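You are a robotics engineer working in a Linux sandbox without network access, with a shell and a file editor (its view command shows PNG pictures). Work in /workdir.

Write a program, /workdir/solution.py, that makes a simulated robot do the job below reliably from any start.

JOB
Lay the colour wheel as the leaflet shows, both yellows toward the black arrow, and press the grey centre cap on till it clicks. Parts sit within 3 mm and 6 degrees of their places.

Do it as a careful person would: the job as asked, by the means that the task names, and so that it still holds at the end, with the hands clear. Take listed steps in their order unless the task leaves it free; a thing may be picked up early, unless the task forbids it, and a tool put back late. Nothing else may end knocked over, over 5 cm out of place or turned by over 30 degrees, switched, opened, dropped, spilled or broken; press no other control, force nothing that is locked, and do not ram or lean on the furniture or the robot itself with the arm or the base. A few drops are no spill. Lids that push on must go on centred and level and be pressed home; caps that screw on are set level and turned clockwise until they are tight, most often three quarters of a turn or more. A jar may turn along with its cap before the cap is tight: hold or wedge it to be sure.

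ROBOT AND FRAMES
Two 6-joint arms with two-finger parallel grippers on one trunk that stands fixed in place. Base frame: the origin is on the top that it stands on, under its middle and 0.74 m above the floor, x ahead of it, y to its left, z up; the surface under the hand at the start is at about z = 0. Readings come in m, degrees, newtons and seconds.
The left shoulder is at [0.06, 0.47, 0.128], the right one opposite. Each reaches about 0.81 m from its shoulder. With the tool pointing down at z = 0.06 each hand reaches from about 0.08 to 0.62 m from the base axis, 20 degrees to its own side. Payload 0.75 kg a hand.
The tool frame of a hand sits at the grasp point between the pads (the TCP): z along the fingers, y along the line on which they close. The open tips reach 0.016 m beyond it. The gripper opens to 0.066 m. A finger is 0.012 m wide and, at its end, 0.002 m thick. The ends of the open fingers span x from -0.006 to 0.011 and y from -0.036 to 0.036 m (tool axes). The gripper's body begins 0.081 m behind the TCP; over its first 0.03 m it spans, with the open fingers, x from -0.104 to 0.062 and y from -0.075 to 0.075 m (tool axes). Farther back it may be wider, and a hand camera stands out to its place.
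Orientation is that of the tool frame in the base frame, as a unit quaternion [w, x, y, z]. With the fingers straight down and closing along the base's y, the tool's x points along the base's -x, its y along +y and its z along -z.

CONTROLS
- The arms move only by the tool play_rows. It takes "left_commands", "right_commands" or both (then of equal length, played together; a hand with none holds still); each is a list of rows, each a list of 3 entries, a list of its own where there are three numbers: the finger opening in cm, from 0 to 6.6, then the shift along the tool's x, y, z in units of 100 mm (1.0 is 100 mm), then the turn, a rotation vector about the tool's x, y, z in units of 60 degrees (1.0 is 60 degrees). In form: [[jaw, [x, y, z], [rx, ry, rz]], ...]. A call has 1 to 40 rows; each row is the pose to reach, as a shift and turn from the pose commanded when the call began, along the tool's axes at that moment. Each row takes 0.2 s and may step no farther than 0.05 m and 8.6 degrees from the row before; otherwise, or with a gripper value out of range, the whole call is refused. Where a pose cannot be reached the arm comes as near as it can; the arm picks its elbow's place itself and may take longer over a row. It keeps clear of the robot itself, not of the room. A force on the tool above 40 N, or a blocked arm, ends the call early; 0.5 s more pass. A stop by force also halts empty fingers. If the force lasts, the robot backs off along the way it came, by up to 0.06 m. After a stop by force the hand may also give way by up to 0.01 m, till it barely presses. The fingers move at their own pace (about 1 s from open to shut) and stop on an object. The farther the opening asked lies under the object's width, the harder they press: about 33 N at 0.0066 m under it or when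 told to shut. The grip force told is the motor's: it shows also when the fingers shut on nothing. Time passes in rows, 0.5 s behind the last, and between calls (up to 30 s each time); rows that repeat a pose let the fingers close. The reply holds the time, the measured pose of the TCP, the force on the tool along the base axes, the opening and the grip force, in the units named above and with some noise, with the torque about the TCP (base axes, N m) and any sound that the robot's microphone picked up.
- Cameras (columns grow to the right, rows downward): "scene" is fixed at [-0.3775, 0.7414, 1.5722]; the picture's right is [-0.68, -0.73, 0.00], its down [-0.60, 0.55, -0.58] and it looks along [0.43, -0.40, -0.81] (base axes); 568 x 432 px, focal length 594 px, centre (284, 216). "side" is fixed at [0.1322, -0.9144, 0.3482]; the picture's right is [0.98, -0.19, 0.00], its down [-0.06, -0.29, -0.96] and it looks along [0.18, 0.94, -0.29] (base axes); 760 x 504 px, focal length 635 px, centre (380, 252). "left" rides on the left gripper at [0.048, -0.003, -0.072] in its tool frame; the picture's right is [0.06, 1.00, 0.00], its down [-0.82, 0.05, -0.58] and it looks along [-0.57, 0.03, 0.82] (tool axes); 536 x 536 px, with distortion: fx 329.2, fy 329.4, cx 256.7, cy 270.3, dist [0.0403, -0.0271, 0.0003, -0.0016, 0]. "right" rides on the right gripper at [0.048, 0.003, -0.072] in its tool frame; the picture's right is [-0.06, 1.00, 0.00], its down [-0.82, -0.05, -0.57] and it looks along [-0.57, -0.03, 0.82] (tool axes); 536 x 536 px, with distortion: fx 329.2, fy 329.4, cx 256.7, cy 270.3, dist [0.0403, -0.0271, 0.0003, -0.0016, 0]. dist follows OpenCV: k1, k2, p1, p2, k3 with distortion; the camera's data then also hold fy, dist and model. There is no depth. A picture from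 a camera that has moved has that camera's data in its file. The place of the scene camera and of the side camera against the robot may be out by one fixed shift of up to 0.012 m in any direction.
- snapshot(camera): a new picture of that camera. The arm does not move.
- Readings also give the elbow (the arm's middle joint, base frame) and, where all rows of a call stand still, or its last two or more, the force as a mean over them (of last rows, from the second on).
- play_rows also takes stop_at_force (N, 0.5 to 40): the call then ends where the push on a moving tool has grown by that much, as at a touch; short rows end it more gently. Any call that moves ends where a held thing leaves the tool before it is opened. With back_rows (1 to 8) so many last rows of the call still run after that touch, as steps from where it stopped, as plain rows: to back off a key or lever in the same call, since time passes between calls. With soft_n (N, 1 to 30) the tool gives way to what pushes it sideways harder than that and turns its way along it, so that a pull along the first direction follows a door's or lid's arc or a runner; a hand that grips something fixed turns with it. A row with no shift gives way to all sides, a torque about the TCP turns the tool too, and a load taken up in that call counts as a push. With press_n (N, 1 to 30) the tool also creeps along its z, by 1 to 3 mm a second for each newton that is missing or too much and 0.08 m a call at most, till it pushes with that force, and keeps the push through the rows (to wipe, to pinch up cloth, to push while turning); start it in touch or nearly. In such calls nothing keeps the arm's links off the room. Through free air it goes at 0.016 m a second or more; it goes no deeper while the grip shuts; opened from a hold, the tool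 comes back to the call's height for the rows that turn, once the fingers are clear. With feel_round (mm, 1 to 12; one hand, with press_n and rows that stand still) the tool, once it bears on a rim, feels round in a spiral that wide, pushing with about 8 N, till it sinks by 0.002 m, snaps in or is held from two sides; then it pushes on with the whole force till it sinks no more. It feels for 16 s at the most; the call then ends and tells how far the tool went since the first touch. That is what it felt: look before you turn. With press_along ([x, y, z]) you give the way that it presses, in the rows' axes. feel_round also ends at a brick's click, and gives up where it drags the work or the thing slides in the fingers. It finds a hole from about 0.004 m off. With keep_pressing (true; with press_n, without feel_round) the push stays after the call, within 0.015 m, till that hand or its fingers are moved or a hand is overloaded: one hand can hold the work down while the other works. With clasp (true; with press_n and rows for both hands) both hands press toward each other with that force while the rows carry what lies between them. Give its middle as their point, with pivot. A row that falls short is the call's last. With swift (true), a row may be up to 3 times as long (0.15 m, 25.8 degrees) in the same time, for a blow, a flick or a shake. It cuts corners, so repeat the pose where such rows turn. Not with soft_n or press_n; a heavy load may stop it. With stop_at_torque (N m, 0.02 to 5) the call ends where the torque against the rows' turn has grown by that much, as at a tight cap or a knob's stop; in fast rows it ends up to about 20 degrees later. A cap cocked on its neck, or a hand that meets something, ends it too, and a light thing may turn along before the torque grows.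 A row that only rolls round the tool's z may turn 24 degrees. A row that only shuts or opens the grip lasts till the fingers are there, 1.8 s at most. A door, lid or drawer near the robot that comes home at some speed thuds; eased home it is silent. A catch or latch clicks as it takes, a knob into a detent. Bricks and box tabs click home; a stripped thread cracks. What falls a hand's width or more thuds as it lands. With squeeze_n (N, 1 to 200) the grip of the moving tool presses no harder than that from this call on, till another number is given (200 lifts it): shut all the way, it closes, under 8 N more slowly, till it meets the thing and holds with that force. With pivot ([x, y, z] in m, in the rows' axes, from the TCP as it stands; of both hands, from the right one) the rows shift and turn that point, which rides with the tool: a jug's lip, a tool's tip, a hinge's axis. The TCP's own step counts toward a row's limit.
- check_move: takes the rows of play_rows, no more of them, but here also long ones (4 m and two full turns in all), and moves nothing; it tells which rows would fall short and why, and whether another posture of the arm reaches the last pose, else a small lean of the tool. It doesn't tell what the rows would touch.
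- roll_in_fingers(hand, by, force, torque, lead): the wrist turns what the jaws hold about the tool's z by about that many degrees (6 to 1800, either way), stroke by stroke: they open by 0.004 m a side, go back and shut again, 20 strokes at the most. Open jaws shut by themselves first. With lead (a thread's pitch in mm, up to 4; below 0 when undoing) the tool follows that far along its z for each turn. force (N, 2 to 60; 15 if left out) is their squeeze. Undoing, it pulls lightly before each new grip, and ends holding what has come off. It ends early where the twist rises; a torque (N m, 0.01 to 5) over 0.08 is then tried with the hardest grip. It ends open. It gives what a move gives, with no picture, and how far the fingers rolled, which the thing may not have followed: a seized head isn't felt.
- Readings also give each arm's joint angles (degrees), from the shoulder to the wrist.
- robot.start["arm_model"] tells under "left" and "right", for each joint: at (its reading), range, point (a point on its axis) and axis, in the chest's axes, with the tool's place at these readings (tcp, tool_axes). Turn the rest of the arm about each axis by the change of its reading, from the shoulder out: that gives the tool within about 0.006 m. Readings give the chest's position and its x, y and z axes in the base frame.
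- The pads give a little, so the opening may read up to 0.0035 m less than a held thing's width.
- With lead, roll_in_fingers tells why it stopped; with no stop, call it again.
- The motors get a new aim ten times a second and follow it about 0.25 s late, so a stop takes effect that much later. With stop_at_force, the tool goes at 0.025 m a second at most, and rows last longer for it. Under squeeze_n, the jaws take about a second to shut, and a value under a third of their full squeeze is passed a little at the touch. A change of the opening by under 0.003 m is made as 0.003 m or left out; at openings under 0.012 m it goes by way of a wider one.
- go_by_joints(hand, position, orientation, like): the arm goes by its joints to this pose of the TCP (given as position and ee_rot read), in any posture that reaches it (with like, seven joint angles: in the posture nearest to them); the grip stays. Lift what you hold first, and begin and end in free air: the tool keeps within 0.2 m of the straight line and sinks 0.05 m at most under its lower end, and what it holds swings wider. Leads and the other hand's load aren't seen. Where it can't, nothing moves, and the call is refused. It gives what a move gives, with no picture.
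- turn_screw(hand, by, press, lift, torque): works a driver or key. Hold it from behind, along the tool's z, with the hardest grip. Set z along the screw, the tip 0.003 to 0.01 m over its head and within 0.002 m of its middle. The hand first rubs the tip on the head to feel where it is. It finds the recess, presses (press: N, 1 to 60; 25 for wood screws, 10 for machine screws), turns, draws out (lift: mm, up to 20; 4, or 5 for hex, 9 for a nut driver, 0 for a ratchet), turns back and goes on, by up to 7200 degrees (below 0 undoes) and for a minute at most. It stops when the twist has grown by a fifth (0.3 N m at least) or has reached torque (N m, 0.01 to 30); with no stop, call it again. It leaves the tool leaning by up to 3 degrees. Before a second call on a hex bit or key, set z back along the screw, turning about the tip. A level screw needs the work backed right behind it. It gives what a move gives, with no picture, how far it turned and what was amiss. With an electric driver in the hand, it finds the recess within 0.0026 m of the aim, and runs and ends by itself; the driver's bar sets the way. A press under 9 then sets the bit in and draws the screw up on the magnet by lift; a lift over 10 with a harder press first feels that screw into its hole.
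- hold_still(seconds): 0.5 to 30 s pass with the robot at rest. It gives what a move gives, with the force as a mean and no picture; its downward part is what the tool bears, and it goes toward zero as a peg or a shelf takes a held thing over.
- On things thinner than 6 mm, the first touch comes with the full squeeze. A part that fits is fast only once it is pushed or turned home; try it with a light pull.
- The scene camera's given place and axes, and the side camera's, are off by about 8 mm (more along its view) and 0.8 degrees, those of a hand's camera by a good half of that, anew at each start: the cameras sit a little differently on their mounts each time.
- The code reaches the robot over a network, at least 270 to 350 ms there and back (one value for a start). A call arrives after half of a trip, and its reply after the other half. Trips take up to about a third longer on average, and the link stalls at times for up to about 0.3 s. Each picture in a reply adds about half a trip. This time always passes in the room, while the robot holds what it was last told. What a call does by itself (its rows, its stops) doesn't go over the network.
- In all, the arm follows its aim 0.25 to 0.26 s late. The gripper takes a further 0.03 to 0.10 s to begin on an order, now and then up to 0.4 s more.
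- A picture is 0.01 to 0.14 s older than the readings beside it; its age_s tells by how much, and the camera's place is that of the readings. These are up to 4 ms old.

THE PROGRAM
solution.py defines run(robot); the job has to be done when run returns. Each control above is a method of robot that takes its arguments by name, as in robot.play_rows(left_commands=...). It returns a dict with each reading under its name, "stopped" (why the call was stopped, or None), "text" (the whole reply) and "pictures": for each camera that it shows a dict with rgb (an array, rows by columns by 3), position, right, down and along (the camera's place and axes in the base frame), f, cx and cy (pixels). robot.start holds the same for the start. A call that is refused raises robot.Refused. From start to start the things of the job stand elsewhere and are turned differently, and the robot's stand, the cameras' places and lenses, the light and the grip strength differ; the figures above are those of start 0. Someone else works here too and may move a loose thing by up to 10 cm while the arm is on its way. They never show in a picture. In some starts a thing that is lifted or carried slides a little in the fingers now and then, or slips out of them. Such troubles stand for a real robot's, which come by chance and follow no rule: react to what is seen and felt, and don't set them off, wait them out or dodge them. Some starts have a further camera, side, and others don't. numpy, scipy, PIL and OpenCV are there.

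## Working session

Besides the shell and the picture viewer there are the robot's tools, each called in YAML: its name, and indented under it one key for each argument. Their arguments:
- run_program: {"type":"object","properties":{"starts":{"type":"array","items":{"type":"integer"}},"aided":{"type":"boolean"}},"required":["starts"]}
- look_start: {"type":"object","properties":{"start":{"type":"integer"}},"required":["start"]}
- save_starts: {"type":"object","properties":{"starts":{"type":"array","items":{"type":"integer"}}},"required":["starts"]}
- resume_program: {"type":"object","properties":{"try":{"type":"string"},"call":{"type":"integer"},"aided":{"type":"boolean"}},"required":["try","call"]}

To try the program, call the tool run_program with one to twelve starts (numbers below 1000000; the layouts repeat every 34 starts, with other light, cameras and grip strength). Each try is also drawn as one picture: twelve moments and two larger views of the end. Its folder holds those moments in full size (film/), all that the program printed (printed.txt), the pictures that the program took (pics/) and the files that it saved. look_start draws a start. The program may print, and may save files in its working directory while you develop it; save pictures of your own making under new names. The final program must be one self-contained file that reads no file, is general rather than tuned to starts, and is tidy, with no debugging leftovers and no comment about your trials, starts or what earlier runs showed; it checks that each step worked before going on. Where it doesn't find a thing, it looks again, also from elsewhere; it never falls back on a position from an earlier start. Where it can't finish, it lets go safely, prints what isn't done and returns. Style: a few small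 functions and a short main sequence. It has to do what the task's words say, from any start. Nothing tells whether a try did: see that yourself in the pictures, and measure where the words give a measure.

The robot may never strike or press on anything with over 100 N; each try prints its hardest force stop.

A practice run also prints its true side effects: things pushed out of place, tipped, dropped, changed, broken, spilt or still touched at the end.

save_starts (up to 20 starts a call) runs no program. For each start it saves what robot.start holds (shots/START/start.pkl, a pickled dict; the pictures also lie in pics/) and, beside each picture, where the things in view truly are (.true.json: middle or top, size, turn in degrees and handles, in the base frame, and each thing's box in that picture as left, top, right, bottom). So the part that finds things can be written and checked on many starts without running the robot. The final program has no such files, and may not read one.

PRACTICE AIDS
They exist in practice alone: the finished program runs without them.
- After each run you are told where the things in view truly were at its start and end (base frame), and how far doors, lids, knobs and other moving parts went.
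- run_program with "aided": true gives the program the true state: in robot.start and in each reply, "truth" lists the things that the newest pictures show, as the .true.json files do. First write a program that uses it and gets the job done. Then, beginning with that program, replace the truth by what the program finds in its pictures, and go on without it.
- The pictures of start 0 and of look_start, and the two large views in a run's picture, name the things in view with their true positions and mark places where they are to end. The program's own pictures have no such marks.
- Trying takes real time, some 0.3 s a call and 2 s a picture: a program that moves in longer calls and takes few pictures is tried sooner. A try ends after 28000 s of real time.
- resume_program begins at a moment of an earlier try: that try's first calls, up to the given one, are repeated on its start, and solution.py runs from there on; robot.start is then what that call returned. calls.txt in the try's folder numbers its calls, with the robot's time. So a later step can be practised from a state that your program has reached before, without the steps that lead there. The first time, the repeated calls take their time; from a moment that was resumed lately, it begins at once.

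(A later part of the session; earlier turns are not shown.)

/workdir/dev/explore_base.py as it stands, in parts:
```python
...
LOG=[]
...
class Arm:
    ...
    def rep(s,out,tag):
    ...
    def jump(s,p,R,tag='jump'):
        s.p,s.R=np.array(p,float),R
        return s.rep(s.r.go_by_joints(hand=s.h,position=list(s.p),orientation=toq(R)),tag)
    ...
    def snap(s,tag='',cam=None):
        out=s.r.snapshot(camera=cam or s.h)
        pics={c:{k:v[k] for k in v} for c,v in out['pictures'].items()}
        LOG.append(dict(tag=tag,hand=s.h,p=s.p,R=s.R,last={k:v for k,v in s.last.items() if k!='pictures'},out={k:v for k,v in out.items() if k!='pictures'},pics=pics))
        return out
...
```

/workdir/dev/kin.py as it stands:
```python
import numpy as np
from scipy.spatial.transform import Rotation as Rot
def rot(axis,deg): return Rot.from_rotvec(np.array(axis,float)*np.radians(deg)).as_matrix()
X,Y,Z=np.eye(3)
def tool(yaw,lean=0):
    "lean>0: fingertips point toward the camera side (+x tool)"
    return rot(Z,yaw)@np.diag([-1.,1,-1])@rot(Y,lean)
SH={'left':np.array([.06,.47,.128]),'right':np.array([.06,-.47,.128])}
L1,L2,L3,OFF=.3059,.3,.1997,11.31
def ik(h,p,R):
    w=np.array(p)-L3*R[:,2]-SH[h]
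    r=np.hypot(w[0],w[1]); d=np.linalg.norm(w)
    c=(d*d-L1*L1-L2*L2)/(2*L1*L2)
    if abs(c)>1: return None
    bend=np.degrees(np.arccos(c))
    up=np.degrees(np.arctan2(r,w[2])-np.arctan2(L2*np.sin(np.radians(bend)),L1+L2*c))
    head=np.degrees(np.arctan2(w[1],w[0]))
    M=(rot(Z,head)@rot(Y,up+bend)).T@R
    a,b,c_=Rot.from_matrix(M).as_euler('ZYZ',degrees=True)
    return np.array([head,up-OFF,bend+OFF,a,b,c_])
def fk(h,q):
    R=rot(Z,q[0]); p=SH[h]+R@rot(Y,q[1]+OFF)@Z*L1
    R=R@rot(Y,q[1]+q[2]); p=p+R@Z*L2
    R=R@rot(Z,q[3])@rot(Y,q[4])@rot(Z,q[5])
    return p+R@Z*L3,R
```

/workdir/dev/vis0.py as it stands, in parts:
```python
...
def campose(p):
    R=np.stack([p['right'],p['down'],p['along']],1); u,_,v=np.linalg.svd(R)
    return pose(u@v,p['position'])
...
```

```bash
cd /workdir; cat >> dev/explore_base.py <<'E'
def jmove(s,q,jaw=None,hold=0,tag='jm',quiet=True,**kw):
    q0=ik(s.h,s.p,s.R); q=np.array(q,float)
    if jaw is not None: s.jaw=jaw
    n=1
    while True:
        W=[fk(s.h,q0+(q-q0)*k/n) for k in range(n+1)]
        if all(np.linalg.norm(a[0]-b[0])<.04 and Rot.from_matrix(a[1].T@b[1]).magnitude()<np.radians(8) for a,b in zip(W,W[1:])): break
        n+=1
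    W=W[1:]+[W[-1]]*hold
    while W:
        c,W=W[:20],W[20:]
        rows=[[s.jaw,list(s.R.T@(p-s.p)*10),list(Rot.from_matrix(s.R.T@R).as_rotvec(degrees=True)/60)] for p,R in c]
        out=s.r.play_rows(**{s.h+'_commands':rows},**kw)
        s.p,s.R=c[-1]; s.rep(out,tag)
        if 'out of reach' in out['text'] or out['stopped']:
            print('!!',out['stopped'],[l for l in out['text'].split('\n') if 'reach' in l]); s.jump(s.mp,s.mR); break
    return out
Arm.jmove=jmove
import sys
sys.stdout=open('out.txt','w')
def save():
    pickle.dump(LOG,open('log.pkl','wb')); sys.stdout.flush()
E
cat dev/kin.py dev/explore_base.py - > solution.py <<'E'
def view(h,head,r,z,lean,yaw=0):
    head=head if h=='left' else -head
    p=SH[h]*[1,1,0]+rot(Z,head)@[r,0,z]
    return ik(h,p,tool(head+yaw,lean))
def run(robot):
    L=Arm(robot,'left'); R=Arm(robot,'right')
    LOG.append(dict(tag='start',truth=robot.start['truth'],start={k:v for k,v in robot.start.items() if k!='pictures'}))
    for A in (L,R): A.jmove(view(A.h,30,.28,.3,15))
    for A in (L,R):
        for head in (12,-12,-36,-60,-84):
            A.jmove(view(A.h,head,.28,.30,15)); A.snap('s')
        for head in (-60,-36,-12,12):
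            A.jmove(view(A.h,head,.43,.27,8)); A.snap('s')
        A.jmove(view(A.h,30,.28,.3,15))
    save()
E
```

```text
(no output)
```

run_program:
  starts: [32,19,24,8,12,17]
  aided: true

```text
start 32: the program ran to its end; ended at 53 s after 40 calls; force stops 0; side effects: none; picture: runs/006_start32/film.png
truly, at the start (base frame, m): colour wheel board middle [0.395, 0.041, 0.019], turned -90.0 degrees; yellow kite middle [0.362, 0.356, 0.014], turned -96.0 degrees; red kite middle [0.431, 0.485, 0.014], turned -26.0 degrees; blue kite middle [0.401, 0.267, 0.014], turned 107.0 degrees; orange triangle middle [0.577, -0.141, 0.014], turned 86.0 degrees; violet triangle middle [0.381, -0.199, 0.014], turned -115.0 degrees; green triangle middle [0.459, -0.33, 0.014], turned 4.0 degrees; yellow segment middle [0.576, -0.249, 0.014], turned 148.0 degrees; amber segment middle [0.109, 0.33, 0.014], turned 162.0 degrees; orange segment middle [0.26, -0.223, 0.014], turned 13.0 degrees; scarlet segment middle [0.192, 0.431, 0.014], turned 141.0 degrees; red segment middle [0.277, 0.37, 0.014], turned -58.0 degrees; magenta segment middle [0.244, -0.291, 0.014], turned 175.0 degrees; violet segment middle [0.501, 0.262, 0.014], turned 38.0 degrees; indigo segment middle [0.128, -0.228, 0.014], turned -65.0 degrees; blue segment middle [0.504, 0.367, 0.014], turned 93.0 degrees
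truly, at the end (base frame, m): colour wheel board middle [0.395, 0.041, 0.019], turned -90.0 degrees; yellow kite middle [0.362, 0.356, 0.014], turned -96.0 degrees; red kite middle [0.431, 0.485, 0.014], turned -26.0 degrees; blue kite middle [0.401, 0.267, 0.014], turned 107.0 degrees; orange triangle middle [0.577, -0.141, 0.014], turned 86.0 degrees; violet triangle middle [0.381, -0.199, 0.014], turned -115.0 degrees; green triangle middle [0.459, -0.33, 0.014], turned 4.0 degrees; yellow segment middle [0.576, -0.249, 0.014], turned 148.0 degrees; amber segment middle [0.109, 0.33, 0.014], turned 162.0 degrees; orange segment middle [0.26, -0.223, 0.014], turned 13.0 degrees; scarlet segment middle [0.192, 0.431, 0.014], turned 141.0 degrees; red segment middle [0.277, 0.37, 0.014], turned -58.0 degrees; magenta segment middle [0.244, -0.291, 0.014], turned 175.0 degrees; violet segment middle [0.501, 0.262, 0.014], turned 38.0 degrees; indigo segment middle [0.128, -0.228, 0.014], turned -65.0 degrees; blue segment middle [0.504, 0.367, 0.014], turned 93.0 degrees

start 19: the program ran to its end; ended at 52 s after 41 calls; force stops 0; side effects: none; picture: runs/006_start19/film.png
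truly, at the start (base frame, m): colour wheel board middle [0.408, -0.02, 0.019], turned -105.0 degrees; yellow kite middle [0.339, 0.46, 0.014], turned 81.0 degrees; red kite middle [0.304, 0.21, 0.014], turned 15.0 degrees; blue kite middle [0.42, 0.212, 0.014], turned -80.0 degrees; orange triangle middle [0.414, -0.302, 0.014], turned 125.0 degrees; violet triangle middle [0.145, -0.027, 0.014], turned 86.0 degrees; green triangle middle [0.391, -0.47, 0.014], turned -172.0 degrees; yellow segment middle [0.587, -0.289, 0.014], turned -78.0 degrees; amber segment middle [0.217, 0.26, 0.014], turned 177.0 degrees; orange segment middle [0.252, -0.44, 0.014], turned 127.0 degrees; scarlet segment middle [0.471, 0.373, 0.014], turned -126.0 degrees; red segment middle [0.379, 0.312, 0.014], turned 47.0 degrees; magenta segment middle [0.321, -0.339, 0.014], turned 128.0 degrees; violet segment middle [0.183, 0.111, 0.014], turned 143.0 degrees; indigo segment middle [0.119, -0.168, 0.014], turned -53.0 degrees; blue segment middle [0.516, 0.191, 0.014], turned 26.0 degrees
truly, at the end (base frame, m): colour wheel board middle [0.408, -0.02, 0.019], turned -105.0 degrees; yellow kite middle [0.339, 0.46, 0.014], turned 81.0 degrees; red kite middle [0.304, 0.21, 0.014], turned 15.0 degrees; blue kite middle [0.42, 0.212, 0.014], turned -80.0 degrees; orange triangle middle [0.414, -0.302, 0.014], turned 125.0 degrees; violet triangle middle [0.145, -0.027, 0.014], turned 86.0 degrees; green triangle middle [0.391, -0.47, 0.014], turned -172.0 degrees; yellow segment middle [0.587, -0.289, 0.014], turned -78.0 degrees; amber segment middle [0.217, 0.26, 0.014], turned 177.0 degrees; orange segment middle [0.252, -0.44, 0.014], turned 127.0 degrees; scarlet segment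 middle [0.471, 0.373, 0.014], turned -126.0 degrees; red segment middle [0.379, 0.312, 0.014], turned 47.0 degrees; magenta segment middle [0.321, -0.339, 0.014], turned 128.0 degrees; violet segment middle [0.183, 0.111, 0.014], turned 143.0 degrees; indigo segment middle [0.119, -0.168, 0.014], turned -53.0 degrees; blue segment middle [0.516, 0.191, 0.014], turned 26.0 degrees

start 24: the program ran to its end; ended at 49 s after 40 calls; force stops 0; side effects: none; picture: runs/006_start24/film.png
truly, at the start (base frame, m): colour wheel board middle [0.402, -0.05, 0.019], turned -86.0 degrees; yellow kite middle [0.335, 0.258, 0.014], turned -177.0 degrees; red kite middle [0.64, 0.309, 0.014], turned -85.0 degrees; blue kite middle [0.35, 0.165, 0.014], turned 95.0 degrees; orange triangle middle [0.489, -0.243, 0.014], turned 0.0 degrees; violet triangle middle [0.593, -0.335, 0.014], turned 172.0 degrees; green triangle middle [0.464, -0.478, 0.014], turned -105.0 degrees; yellow segment middle [0.329, -0.256, 0.014], turned -78.0 degrees; amber segment middle [0.527, 0.304, 0.014], turned -35.0 degrees; orange segment middle [0.344, -0.43, 0.014], turned 5.0 degrees; scarlet segment middle [0.215, 0.258, 0.014], turned 7.0 degrees; red segment middle [0.552, 0.189, 0.014], turned 162.0 degrees; magenta segment middle [0.248, -0.291, 0.014], turned -65.0 degrees; violet segment middle [0.429, 0.288, 0.014], turned -114.0 degrees; indigo segment middle [0.078, -0.091, 0.014], turned 127.0 degrees; blue segment middle [0.129, 0.143, 0.014], turned -59.0 degrees
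truly, at the end (base frame, m): colour wheel board middle [0.402, -0.05, 0.019], turned -86.0 degrees; yellow kite middle [0.335, 0.258, 0.014], turned -177.0 degrees; red kite middle [0.64, 0.309, 0.014], turned -85.0 degrees; blue kite middle [0.35, 0.165, 0.014], turned 95.0 degrees; orange triangle middle [0.489, -0.243, 0.014], turned 0.0 degrees; violet triangle middle [0.593, -0.335, 0.014], turned 172.0 degrees; green triangle middle [0.464, -0.478, 0.014], turned -105.0 degrees; yellow segment middle [0.329, -0.256, 0.014], turned -78.0 degrees; amber segment middle [0.527, 0.304, 0.014], turned -35.0 degrees; orange segment middle [0.344, -0.43, 0.014], turned 5.0 degrees; scarlet segment middle [0.215, 0.258, 0.014], turned 7.0 degrees; red segment middle [0.552, 0.189, 0.014], turned 162.0 degrees; magenta segment middle [0.248, -0.291, 0.014], turned -65.0 degrees; violet segment middle [0.429, 0.288, 0.014], turned -114.0 degrees; indigo segment middle [0.078, -0.091, 0.014], turned 127.0 degrees; blue segment middle [0.129, 0.143, 0.014], turned -59.0 degrees

start 8: the program ran to its end; ended at 54 s after 41 calls; force stops 0; side effects: none; picture: runs/006_start8/film.png
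truly, at the start (base frame, m): colour wheel board middle [0.441, -0.091, 0.019], turned -179.0 degrees; yellow kite middle [0.098, 0.339, 0.014], turned -35.0 degrees; red kite middle [0.482, 0.188, 0.014], turned -74.0 degrees; blue kite middle [0.287, 0.296, 0.014], turned 153.0 degrees; orange triangle middle [0.458, -0.299, 0.014], turned -9.0 degrees; violet triangle middle [0.315, -0.37, 0.014], turned -157.0 degrees; green triangle middle [0.27, -0.59, 0.014], turned 76.0 degrees; yellow segment middle [0.245, -0.287, 0.014], turned 80.0 degrees; amber segment middle [0.35, 0.144, 0.014], turned -88.0 degrees; orange segment middle [0.345, -0.464, 0.014], turned -106.0 degrees; scarlet segment middle [0.4, 0.346, 0.014], turned -3.0 degrees; red segment middle [0.157, -0.107, 0.014], turned -142.0 degrees; magenta segment middle [0.125, -0.224, 0.014], turned -27.0 degrees; violet segment middle [0.268, 0.179, 0.014], turned -41.0 degrees; indigo segment middle [0.581, -0.354, 0.014], turned -96.0 degrees; blue segment middle [0.417, 0.098, 0.014], turned 169.0 degrees
truly, at the end (base frame, m): colour wheel board middle [0.441, -0.091, 0.019], turned -179.0 degrees; yellow kite middle [0.098, 0.339, 0.014], turned -35.0 degrees; red kite middle [0.482, 0.188, 0.014], turned -74.0 degrees; blue kite middle [0.287, 0.296, 0.014], turned 153.0 degrees; orange triangle middle [0.458, -0.299, 0.014], turned -9.0 degrees; violet triangle middle [0.315, -0.37, 0.014], turned -157.0 degrees; green triangle middle [0.27, -0.59, 0.014], turned 76.0 degrees; yellow segment middle [0.245, -0.287, 0.014], turned 80.0 degrees; amber segment middle [0.35, 0.144, 0.014], turned -88.0 degrees; orange segment middle [0.345, -0.464, 0.014], turned -106.0 degrees; scarlet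 segment middle [0.4, 0.346, 0.014], turned -3.0 degrees; red segment middle [0.157, -0.107, 0.014], turned -142.0 degrees; magenta segment middle [0.125, -0.224, 0.014], turned -27.0 degrees; violet segment middle [0.268, 0.179, 0.014], turned -41.0 degrees; indigo segment middle [0.581, -0.354, 0.014], turned -96.0 degrees; blue segment middle [0.417, 0.098, 0.014], turned 169.0 degrees

start 12: the program ran to its end; ended at 51 s after 40 calls; force stops 0; side effects: none; picture: runs/006_start12/film.png
truly, at the start (base frame, m): colour wheel board middle [0.412, 0.117, 0.019], turned -88.0 degrees; yellow kite middle [0.486, 0.375, 0.014], turned -69.0 degrees; red kite middle [0.529, 0.504, 0.014], turned -136.0 degrees; blue kite middle [0.3, 0.382, 0.014], turned 95.0 degrees; orange triangle middle [0.561, -0.194, 0.014], turned 21.0 degrees; violet triangle middle [0.389, -0.12, 0.014], turned -109.0 degrees; green triangle middle [0.361, -0.307, 0.014], turned -86.0 degrees; yellow segment middle [0.195, 0.051, 0.014], turned -175.0 degrees; amber segment middle [0.217, 0.156, 0.014], turned 103.0 degrees; orange segment middle [0.586, -0.298, 0.014], turned 11.0 degrees; scarlet segment middle [0.266, 0.31, 0.014], turned 9.0 degrees; red segment middle [0.144, 0.249, 0.014], turned 51.0 degrees; magenta segment middle [0.269, -0.221, 0.014], turned -167.0 degrees; violet segment middle [0.347, 0.455, 0.014], turned -12.0 degrees; indigo segment middle [0.075, -0.058, 0.014], turned 173.0 degrees; blue segment middle [0.526, 0.59, 0.014], turned 166.0 degrees
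truly, at the end (base frame, m): colour wheel board middle [0.412, 0.117, 0.019], turned -88.0 degrees; yellow kite middle [0.486, 0.375, 0.014], turned -69.0 degrees; red kite middle [0.529, 0.504, 0.014], turned -136.0 degrees; blue kite middle [0.3, 0.382, 0.014], turned 95.0 degrees; orange triangle middle [0.561, -0.194, 0.014], turned 21.0 degrees; violet triangle middle [0.389, -0.12, 0.014], turned -109.0 degrees; green triangle middle [0.361, -0.307, 0.014], turned -86.0 degrees; yellow segment middle [0.195, 0.051, 0.014], turned -175.0 degrees; amber segment middle [0.217, 0.156, 0.014], turned 103.0 degrees; orange segment middle [0.586, -0.298, 0.014], turned 11.0 degrees; scarlet segment middle [0.266, 0.31, 0.014], turned 9.0 degrees; red segment middle [0.144, 0.249, 0.014], turned 51.0 degrees; magenta segment middle [0.269, -0.221, 0.014], turned -167.0 degrees; violet segment middle [0.347, 0.455, 0.014], turned -12.0 degrees; indigo segment middle [0.075, -0.058, 0.014], turned 173.0 degrees; blue segment middle [0.526, 0.59, 0.014], turned 166.0 degrees

start 17: the program ran to its end; ended at 54 s after 40 calls; force stops 0; side effects: none; picture: runs/006_start17/film.png
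truly, at the start (base frame, m): colour wheel board middle [0.28, 0.003, 0.019], turned 86.0 degrees; yellow kite middle [0.39, 0.361, 0.014], turned -14.0 degrees; red kite middle [0.248, 0.486, 0.014], turned 67.0 degrees; blue kite middle [0.612, 0.259, 0.014], turned 61.0 degrees; orange triangle middle [0.486, -0.144, 0.014], turned -60.0 degrees; violet triangle middle [0.538, -0.351, 0.014], turned -95.0 degrees; green triangle middle [0.369, -0.32, 0.014], turned -81.0 degrees; yellow segment middle [0.373, -0.198, 0.014], turned 74.0 degrees; amber segment middle [0.227, 0.218, 0.014], turned -52.0 degrees; orange segment middle [0.106, -0.32, 0.014], turned 76.0 degrees; scarlet segment middle [0.267, 0.357, 0.014], turned 48.0 degrees; red segment middle [0.369, 0.444, 0.014], turned -161.0 degrees; magenta segment middle [0.273, -0.254, 0.014], turned 37.0 degrees; violet segment middle [0.373, 0.209, 0.014], turned -156.0 degrees; indigo segment middle [0.236, -0.338, 0.014], turned -142.0 degrees; blue segment middle [0.507, 0.029, 0.014], turned -158.0 degrees
truly, at the end (base frame, m): colour wheel board middle [0.28, 0.003, 0.019], turned 86.0 degrees; yellow kite middle [0.39, 0.361, 0.014], turned -14.0 degrees; red kite middle [0.248, 0.486, 0.014], turned 67.0 degrees; blue kite middle [0.612, 0.259, 0.014], turned 61.0 degrees; orange triangle middle [0.486, -0.144, 0.014], turned -60.0 degrees; violet triangle middle [0.538, -0.351, 0.014], turned -95.0 degrees; green triangle middle [0.369, -0.32, 0.014], turned -81.0 degrees; yellow segment middle [0.373, -0.198, 0.014], turned 74.0 degrees; amber segment middle [0.227, 0.218, 0.014], turned -52.0 degrees; orange segment middle [0.106, -0.32, 0.014], turned 76.0 degrees; scarlet segment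 middle [0.267, 0.357, 0.014], turned 48.0 degrees; red segment middle [0.369, 0.444, 0.014], turned -161.0 degrees; magenta segment middle [0.273, -0.254, 0.014], turned 37.0 degrees; violet segment middle [0.373, 0.209, 0.014], turned -156.0 degrees; indigo segment middle [0.236, -0.338, 0.014], turned -142.0 degrees; blue segment middle [0.507, 0.029, 0.014], turned -158.0 degrees
```

```bash
cd /workdir; grep -h '!!' runs/006*/out.txt; python3 - <<'E'
import pickle,cv2,numpy as np
L=pickle.load(open('runs/006_start32/log.pkl','rb'))
ims=[cv2.resize(l['pics'][l['hand']]['rgb'][::-1,::-1,::-1],(320,320),interpolation=cv2.INTER_AREA) for l in L if 'pics' in l]
ims=ims[:9]+[ims[0]*0]+ims[9:]+[ims[0]*0]
cv2.imwrite('v/a.jpg',np.vstack([np.hstack(ims[i:i+5]) for i in (0,5,10,15)]),[1,92])
E
```

```text
(no output)
```

View /workdir/v/a.jpg

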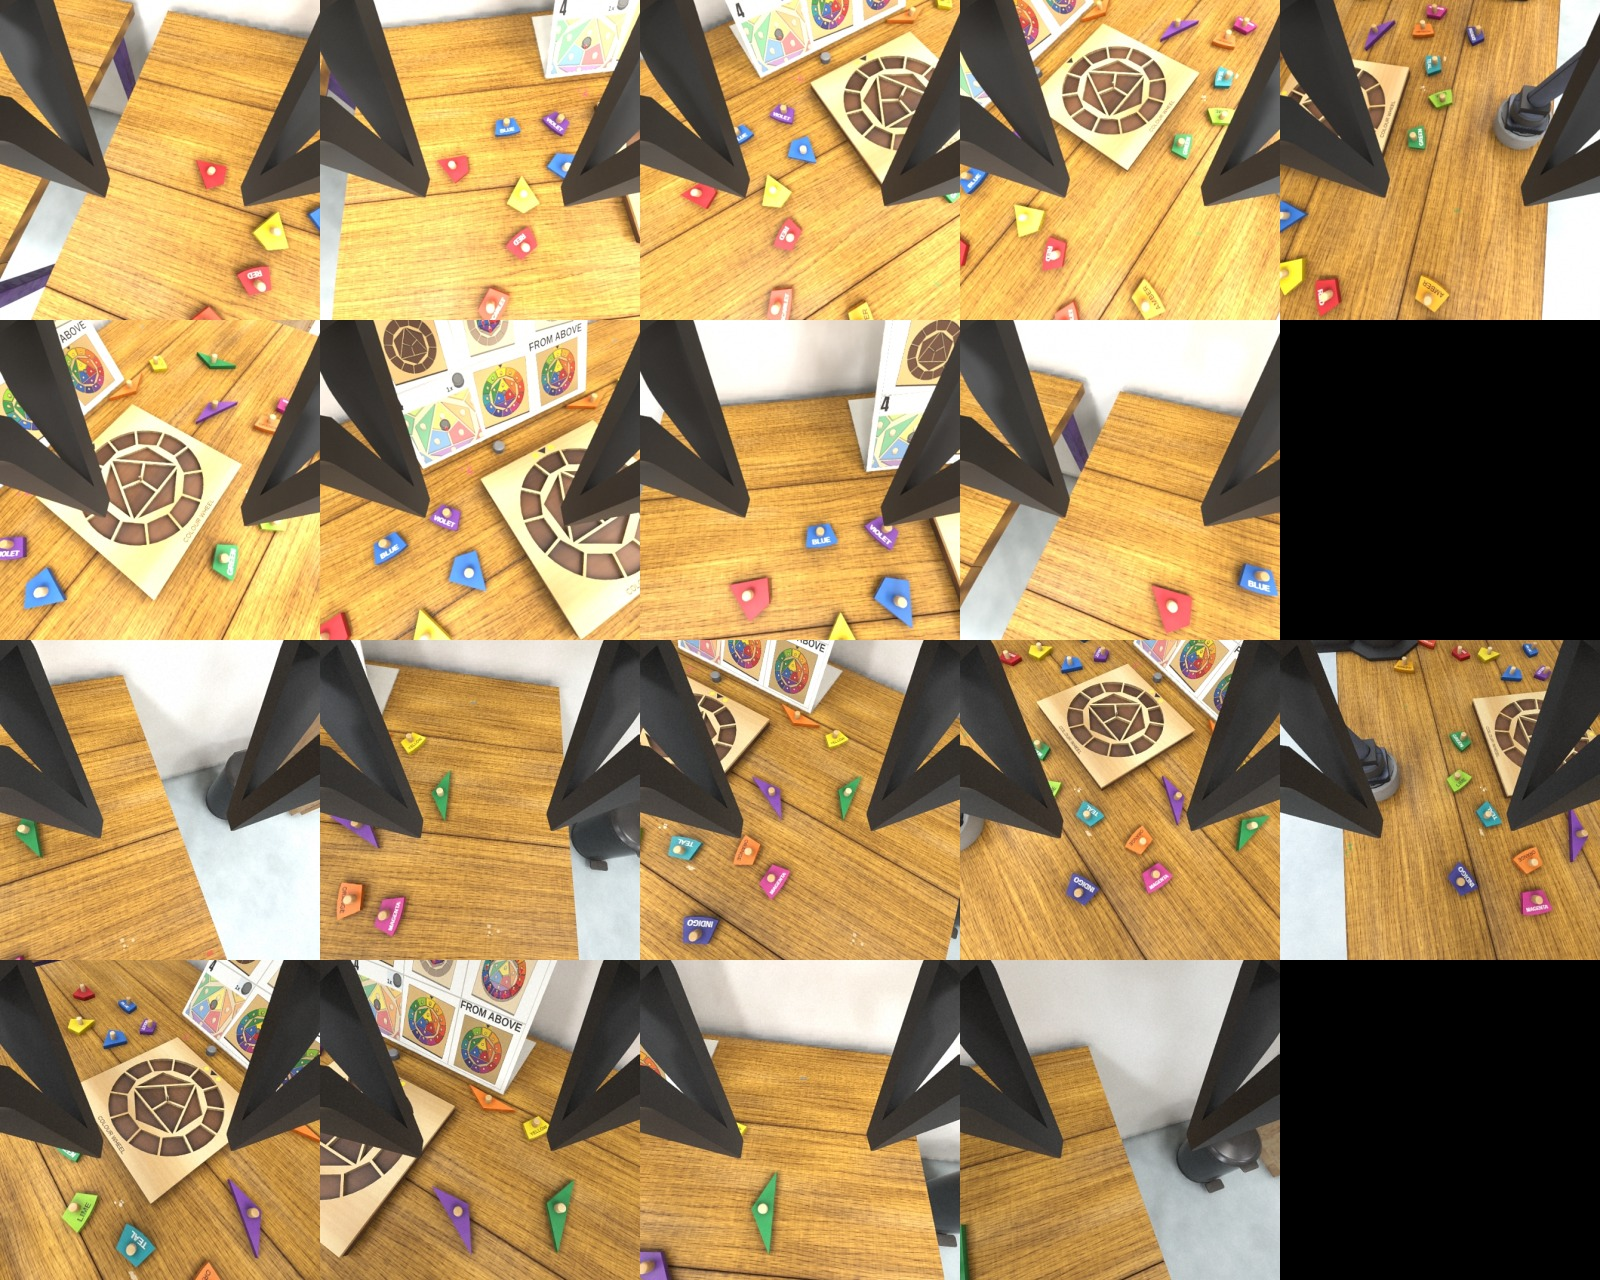

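```bash
cd /workdir; cat >> dev/explore_base.py <<'E'
def qrows(s,Q,jaw=None,tag='q',**kw):
    if jaw is not None: s.jaw=jaw
    c=[fk(s.h,q) for q in Q]
    rows=[[s.jaw,list(s.R.T@(p-s.p)*10),list(Rot.from_matrix(s.R.T@R).as_rotvec(degrees=True)/60)] for p,R in c]
    out=s.r.play_rows(**{s.h+'_commands':rows},**kw)
    s.p,s.R=c[-1]; return s.rep(out,tag)
Arm.qrows=qrows
def view(h,head,r,z,lean,yaw=0):
    head=head if h=='left' else -head
    p=SH[h]*[1,1,0]+rot(Z,head)@[r,0,z]
    return ik(h,p,tool(head+yaw,lean))
E
cat dev/kin.py dev/explore_base.py - > solution.py <<'E'
def run(robot):
    L=Arm(robot,'left'); R=Arm(robot,'right')
    for A in (L,R):
        A.jmove(view(A.h,30,.28,.3,15)); A.jump(A.p,A.R)
    rng=np.random.default_rng(0); res=[]
    for A in (L,R):
      for r in (.57,.42):
        q0=view(A.h,-10,r,.075,0); A.jmove(q0); p0,R0=fk(A.h,q0)
        for name,N,rep,amp in (('none',1,1,0),('a',10,1,1),('b',10,1,1.6),('c',20,1,1.6),('d',10,2,1.1),('e',20,1,2.4)):
            AMP=np.array([.4,1.3,.9,.45,.5,.45])*amp
            bias=np.zeros(6)
            for k in range(7):
                pt=p0+rng.uniform(-.003,.003,3); qt=ik(A.h,pt,R0)
                Q=[qt+bias+AMP*(-1)**i*(1-i/N) for i in range(N+1) for _ in range(rep)]
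                A.qrows(Q,tag=name)
                qm=ik(A.h,A.mp,A.mR)
                res.append((A.h,r,name,k,(A.mp-pt)*1000,qm-qt-bias,A.last['time_s']))
                if k==0: bias=-(qm-qt)
      A.jmove(view(A.h,30,.28,.3,15))
    pickle.dump(res,open('res.pkl','wb'))
    save()
E
```

```text
(no output)
```

run_program:
  starts: [10]

```text
start 10: the program crashed; ended at 45 s after 21 calls; force stops 0; side effects: none; picture: runs/007_start10/film.png
truly, at the start (base frame, m): colour wheel board middle [0.39, 0.0, 0.019], turned -90.0 degrees; yellow kite middle [0.419, 0.267, 0.014], turned -109.0 degrees; red kite middle [0.29, 0.317, 0.014], turned -98.0 degrees; blue kite middle [0.094, 0.305, 0.014], turned 76.0 degrees; orange triangle middle [0.387, -0.19, 0.014], turned 12.0 degrees; violet triangle middle [0.346, -0.467, 0.014], turned 1.0 degrees; green triangle middle [0.506, -0.299, 0.014], turned -67.0 degrees; yellow segment middle [0.194, -0.138, 0.014], turned 30.0 degrees; amber segment middle [0.55, 0.305, 0.014], turned -157.0 degrees; orange segment middle [0.371, -0.374, 0.014], turned 23.0 degrees; scarlet segment middle [0.15, 0.08, 0.014], turned 39.0 degrees; red segment middle [0.442, 0.389, 0.014], turned -100.0 degrees; magenta segment middle [0.281, -0.293, 0.014], turned 85.0 degrees; violet segment middle [0.182, 0.26, 0.014], turned -38.0 degrees; indigo segment middle [0.506, -0.444, 0.014], turned 106.0 degrees; blue segment middle [0.557, 0.218, 0.014], turned -98.0 degrees
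truly, at the end (base frame, m): colour wheel board middle [0.39, 0.0, 0.019], turned -90.0 degrees; yellow kite middle [0.419, 0.267, 0.014], turned -109.0 degrees; red kite middle [0.29, 0.317, 0.014], turned -98.0 degrees; blue kite middle [0.094, 0.305, 0.014], turned 76.0 degrees; orange triangle middle [0.387, -0.19, 0.014], turned 12.0 degrees; violet triangle middle [0.346, -0.467, 0.014], turned 1.0 degrees; green triangle middle [0.506, -0.299, 0.014], turned -67.0 degrees; yellow segment middle [0.194, -0.138, 0.014], turned 30.0 degrees; amber segment middle [0.55, 0.305, 0.014], turned -157.0 degrees; orange segment middle [0.371, -0.374, 0.014], turned 23.0 degrees; scarlet segment middle [0.15, 0.08, 0.014], turned 39.0 degrees; red segment middle [0.442, 0.389, 0.014], turned -100.0 degrees; magenta segment middle [0.281, -0.293, 0.014], turned 85.0 degrees; violet segment middle [0.182, 0.26, 0.014], turned -38.0 degrees; indigo segment middle [0.506, -0.444, 0.014], turned 106.0 degrees; blue segment middle [0.557, 0.218, 0.014], turned -98.0 degrees
Traceback (most recent call last):
  File "solution.py", line 113, in run
    A.qrows(Q,tag=name)
    ~~~~~~~^^^^^^^^^^^^
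  File "solution.py", line 92, in qrows
    out=s.r.play_rows(**{s.h+'_commands':rows},**kw)
Refused: row 2 steps farther than a row can; nothing moved
```

```bash
cd /workdir; python3 - <<'E'
import pickle,numpy as np,glob
np.set_printoptions(precision=2,suppress=True,linewidth=200)
res=pickle.load(open(sorted(glob.glob('runs/*/res.pkl'))[-1],'rb'))
G={}
for h,r,n,k,e,dq,t in res:
    if k>0: G.setdefault((h,r,n),[]).append(np.r_[e,dq,t])
for k,v in G.items():
    v=np.array(v); print(k,'std',v[:,:3].std(0,ddof=1),'dq',v[:,3:9].mean(0),'sd',v[:,3:9].std(0,ddof=1),'%.1f'%np.diff(v[:,-1]).mean())
E
```

```text
Traceback (most recent call last):
  File "<stdin>", line 3, in <module>
IndexError: list index out of range
```

```bash
cd /workdir; sed -i 's/np.array(\[.4,1.3,.9,.45,.5,.45\])/np.array([.4,1.3,-.9,.45,-.5,.45])/; s/,2.4)):/,2.0)):/' solution.py
```

```text
(no output)
```

run_program:
  starts: [10]
  aided: true

```text
start 10: the program ran to its end; ended at 658 s after 179 calls; force stops 0; side effects: none; picture: runs/008_start10/film.png
truly, at the start (base frame, m): colour wheel board middle [0.39, 0.0, 0.019], turned -90.0 degrees; yellow kite middle [0.419, 0.267, 0.014], turned -109.0 degrees; red kite middle [0.29, 0.317, 0.014], turned -98.0 degrees; blue kite middle [0.094, 0.305, 0.014], turned 76.0 degrees; orange triangle middle [0.387, -0.19, 0.014], turned 12.0 degrees; violet triangle middle [0.346, -0.467, 0.014], turned 1.0 degrees; green triangle middle [0.506, -0.299, 0.014], turned -67.0 degrees; yellow segment middle [0.194, -0.138, 0.014], turned 30.0 degrees; amber segment middle [0.55, 0.305, 0.014], turned -157.0 degrees; orange segment middle [0.371, -0.374, 0.014], turned 23.0 degrees; scarlet segment middle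 [0.15, 0.08, 0.014], turned 39.0 degrees; red segment middle [0.442, 0.389, 0.014], turned -100.0 degrees; magenta segment middle [0.281, -0.293, 0.014], turned 85.0 degrees; violet segment middle [0.182, 0.26, 0.014], turned -38.0 degrees; indigo segment middle [0.506, -0.444, 0.014], turned 106.0 degrees; blue segment middle [0.557, 0.218, 0.014], turned -98.0 degrees
truly, at the end (base frame, m): colour wheel board middle [0.39, 0.0, 0.019], turned -90.0 degrees; yellow kite middle [0.419, 0.267, 0.014], turned -109.0 degrees; red kite middle [0.29, 0.317, 0.014], turned -98.0 degrees; blue kite middle [0.094, 0.305, 0.014], turned 76.0 degrees; orange triangle middle [0.387, -0.19, 0.014], turned 12.0 degrees; violet triangle middle [0.346, -0.467, 0.014], turned 1.0 degrees; green triangle middle [0.506, -0.299, 0.014], turned -67.0 degrees; yellow segment middle [0.194, -0.138, 0.014], turned 30.0 degrees; amber segment middle [0.55, 0.305, 0.014], turned -157.0 degrees; orange segment middle [0.371, -0.374, 0.014], turned 23.0 degrees; scarlet segment middle [0.15, 0.08, 0.014], turned 39.0 degrees; red segment middle [0.442, 0.389, 0.014], turned -100.0 degrees; magenta segment middle [0.281, -0.293, 0.014], turned 85.0 degrees; violet segment middle [0.182, 0.26, 0.014], turned -38.0 degrees; indigo segment middle [0.506, -0.444, 0.014], turned 106.0 degrees; blue segment middle [0.557, 0.218, 0.014], turned -98.0 degrees
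```

```bash
cd /workdir; cat > dev/an3.py <<'E'
import pickle,numpy as np,glob
np.set_printoptions(precision=2,suppress=True,linewidth=200)
res=pickle.load(open(sorted(glob.glob('runs/*/res.pkl'))[-1],'rb'))
G={}
for h,r,n,k,e,dq,t in res:
    if k>0: G.setdefault((h,r,n),[]).append(np.r_[e,dq,t])
for k,v in G.items():
    v=np.array(v); print(k,'std',v[:,:3].std(0,ddof=1),'dq',v[:,3:9].mean(0),'sd',v[:,3:9].std(0,ddof=1),'%.1f'%np.diff(v[:,-1]).mean())
E
python3 dev/an3.py | sed 's/  */ /g'
```

```text
('left', 0.57, 'none') std [0.55 1.63 5.54] dq [-0.12 0.83 1.07 0.11 -0.12 -0.02] sd [0.16 0.77 0.42 0.04 0.23 0.2 ] 1.2
('left', 0.57, 'a') std [0.56 0.84 2.16] dq [ 0.02 1.75 0.2 -0. 0.24 0.16] sd [0.04 0.34 0.53 0.12 0.34 0.09] 3.0
('left', 0.57, 'b') std [0.61 0.41 2. ] dq [-0.01 1.45 0.49 0.02 0.01 0.07] sd [0.06 0.23 0.37 0.06 0.23 0.09] 3.0
('left', 0.57, 'c') std [0.4 0.34 2.86] dq [-0.03 1.38 0.41 0.01 0.09 0.04] sd [0.04 0.23 0.26 0.06 0.19 0.09] 5.0
('left', 0.57, 'd') std [0.32 0.24 2.67] dq [-0.04 1.36 0.48 -0.01 0.01 -0.01] sd [0.03 0.12 0.37 0.06 0.37 0.06] 5.2
('left', 0.57, 'e') std [0.36 0.55 0.83] dq [ 0. 1.38 0.65 -0.07 -0.1 0.16] sd [0.06 0.15 0.29 0.04 0.19 0.11] 5.0
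('left', 0.42, 'none') std [1.75 1. 2.28] dq [-0.14 1.23 0.46 -0.03 0.05 -0.36] sd [0.11 0.32 0.36 0.03 0.15 0.13] 1.2
('left', 0.42, 'a') std [0.85 0.39 0.71] dq [-0.02 1.08 0.41 0.05 0.13 -0.15] sd [0.06 0.18 0.14 0.06 0.11 0.11] 3.0
('left', 0.42, 'b') std [0.41 0.42 0.64] dq [-0.06 0.98 0.45 -0.04 0.1 -0.06] sd [0.04 0.08 0.17 0.09 0.21 0.17] 3.0
('left', 0.42, 'c') std [0.37 0.55 0.41] dq [ 0. 0.98 0.39 -0.03 0.05 -0.02] sd [0.1 0.07 0.07 0.09 0.13 0.08] 5.0
('left', 0.42, 'd') std [0.59 0.54 0.48] dq [ 0.05 0.91 0.51 -0.03 -0. -0.03] sd [0.09 0.2 0.25 0.13 0.2 0.13] 5.2
('left', 0.42, 'e') std [0.85 0.72 0.51] dq [ 0.08 0.95 0.41 -0.09 -0.01 0.12] sd [0.12 0.14 0.21 0.11 0.2 0.11] 5.0
('right', 0.57, 'none') std [0.64 1. 5.47] dq [ 0.06 1.71 0.59 -0.02 -0.12 -0.18] sd [0.11 0.88 0.7 0.02 0.29 0.09] 1.2
('right', 0.57, 'a') std [0.65 0.31 3.75] dq [-0.01 1.46 0.66 0.03 -0.1 -0.04] sd [0.03 0.23 0.43 0.05 0.32 0.12] 3.0
('right', 0.57, 'b') std [0.8 0.28 3.12] dq [-0.01 1.21 0.7 0.07 -0.1 -0.05] sd [0.02 0.3 0.45 0.1 0.23 0.2 ] 3.0
('right', 0.57, 'c') std [0.62 0.52 2.16] dq [-0.04 1.17 0.75 0.06 -0.12 -0.13] sd [0.05 0.18 0.44 0.04 0.3 0.11] 5.0
('right', 0.57, 'd') std [0.71 0.62 3.25] dq [-0.01 1.19 0.93 -0.02 -0.34 -0.02] sd [0.05 0.28 0.32 0.07 0.16 0.15] 5.2
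('right', 0.57, 'e') std [0.63 0.72 3.57] dq [-0.02 1.24 0.86 0.06 -0.23 -0.04] sd [0.06 0.29 0.25 0.1 0.11 0.16] 5.0
('right', 0.42, 'none') std [1.46 0.47 1.35] dq [ 0.02 1.32 0.69 0.06 -0.06 -0.09] sd [0.06 0.32 0.37 0.01 0.25 0.04] 1.2
('right', 0.42, 'a') std [0.42 0.55 1.34] dq [-0.07 1.01 0.54 0.1 -0.23 -0.06] sd [0.07 0.27 0.14 0.04 0.13 0.06] 3.0
('right', 0.42, 'b') std [0.72 0.25 0.69] dq [-0.03 1.04 0.69 -0.01 -0.17 -0.07] sd [0.07 0.07 0.11 0.1 0.08 0.18] 3.0
('right', 0.42, 'c') std [0.74 0.5 0.58] dq [-0.06 0.94 0.6 0.09 -0.15 -0.16] sd [0.08 0.1 0.09 0.06 0.13 0.22] 5.0
('right', 0.42, 'd') std [0.48 0.4 0.61] dq [-0.13 0.97 0.53 0.04 -0.01 -0.16] sd [0.06 0.17 0.15 0.05 0.1 0.05] 5.2
('right', 0.42, 'e') std [0.39 0.48 0.54] dq [-0.11 1.05 0.48 0.04 -0. -0.19] sd [0.09 0.09 0.09 0.1 0.1 0.18] 5.0
```

```bash
cd /workdir; cat dev/kin.py dev/explore_base.py - > solution.py <<'E'
def run(robot):
    L=Arm(robot,'left'); R=Arm(robot,'right')
    T={t['name']:t for t in robot.start['truth']}
    for A in (L,R):
        A.jmove(view(A.h,30,.28,.3,15)); A.jump(A.p,A.R)
    def look(A,c,tag):
        d=np.array(c[:2])-SH[A.h][:2]; head=np.degrees(np.arctan2(d[1],d[0]))
        A.jmove(ik(A.h,[c[0],c[1],.2],tool(head)) if np.linalg.norm(d)<.5 else view(A.h,-abs(head),.45,.2,0))
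        for yaw,lean,z,back in ((0,0,.075,.015),(110,0,.075,.015),(-110,0,.075,.015),(0,-30,.06,.015),(60,-30,.06,.015),(150,25,.09,0)):
            Rr=tool(head+yaw,lean); p=np.array([c[0],c[1],z])+tool(head+yaw)[:,0]*(-back if lean>=0 else .02)
            q=ik(A.h,p,Rr)
            if q is None or q[2]<25 or q[4]>124: continue
            A.jmove(q); A.snap(tag)
        A.jmove(view(A.h,-abs(head),.4,.2,0))
    look(L,T['red kite']['centre'],'kite')
    look(L,T['violet segment']['centre'],'seg')
    look(L,[.47,.2],'cap')
    L.jmove(view('left',30,.28,.3,15))
    look(R,T['violet triangle']['centre'],'tri')
    look(R,T['magenta segment']['centre'],'seg')
    save()
E
python3 - <<'E'
import sys; sys.path.insert(0,'/workdir/dev')
from vis0 import *
L=pickle.load(open('/workdir/runs/004_start10/log.pkl','rb'))
p=[l['pics']['left'] for l in L if 'pics' in l][1]; C=campose(p)
d=C[:3,:3]@[(420-p['cx'])/p['f'],(299-p['cy'])/p['f'],1]; print(C[:3,3]+d*(0.008-C[2,3])/d[2])
E
```

```text
[0.45 0.18 0.01]
```

run_program:
  starts: [10]
  aided: true

```text
start 10: the program ran to its end; ended at 181 s after 85 calls; force stops 0; side effects: none; picture: runs/009_start10/film.png
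truly, at the start (base frame, m): colour wheel board middle [0.39, 0.0, 0.019], turned -90.0 degrees; yellow kite middle [0.419, 0.267, 0.014], turned -109.0 degrees; red kite middle [0.29, 0.317, 0.014], turned -98.0 degrees; blue kite middle [0.094, 0.305, 0.014], turned 76.0 degrees; orange triangle middle [0.387, -0.19, 0.014], turned 12.0 degrees; violet triangle middle [0.346, -0.467, 0.014], turned 1.0 degrees; green triangle middle [0.506, -0.299, 0.014], turned -67.0 degrees; yellow segment middle [0.194, -0.138, 0.014], turned 30.0 degrees; amber segment middle [0.55, 0.305, 0.014], turned -157.0 degrees; orange segment middle [0.371, -0.374, 0.014], turned 23.0 degrees; scarlet segment middle [0.15, 0.08, 0.014], turned 39.0 degrees; red segment middle [0.442, 0.389, 0.014], turned -100.0 degrees; magenta segment middle [0.281, -0.293, 0.014], turned 85.0 degrees; violet segment middle [0.182, 0.26, 0.014], turned -38.0 degrees; indigo segment middle [0.506, -0.444, 0.014], turned 106.0 degrees; blue segment middle [0.557, 0.218, 0.014], turned -98.0 degrees
truly, at the end (base frame, m): colour wheel board middle [0.39, 0.0, 0.019], turned -90.0 degrees; yellow kite middle [0.419, 0.267, 0.014], turned -109.0 degrees; red kite middle [0.29, 0.317, 0.014], turned -98.0 degrees; blue kite middle [0.094, 0.305, 0.014], turned 76.0 degrees; orange triangle middle [0.387, -0.19, 0.014], turned 12.0 degrees; violet triangle middle [0.346, -0.467, 0.014], turned 1.0 degrees; green triangle middle [0.506, -0.299, 0.014], turned -67.0 degrees; yellow segment middle [0.194, -0.138, 0.014], turned 30.0 degrees; amber segment middle [0.55, 0.305, 0.014], turned -157.0 degrees; orange segment middle [0.371, -0.374, 0.014], turned 23.0 degrees; scarlet segment middle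 [0.15, 0.08, 0.014], turned 39.0 degrees; red segment middle [0.442, 0.389, 0.014], turned -100.0 degrees; magenta segment middle [0.281, -0.293, 0.014], turned 85.0 degrees; violet segment middle [0.182, 0.26, 0.014], turned -38.0 degrees; indigo segment middle [0.506, -0.444, 0.014], turned 106.0 degrees; blue segment middle [0.557, 0.218, 0.014], turned -98.0 degrees
```

```bash
cd /workdir; grep -h '!!' runs/009*/out.txt; python3 - <<'E'
import pickle,cv2,numpy as np
L=pickle.load(open('runs/009_start10/log.pkl','rb'))
ims=[l['pics'][l['hand']]['rgb'][0:330,90:420,::-1] for l in L if 'pics' in l]
print(len(ims)); ims+=[ims[0]*0]*(30-len(ims))
cv2.imwrite('v/a.jpg',np.vstack([np.hstack(ims[i:i+6]) for i in range(0,30,6)]),[1,92])
E
```

```text
30
```

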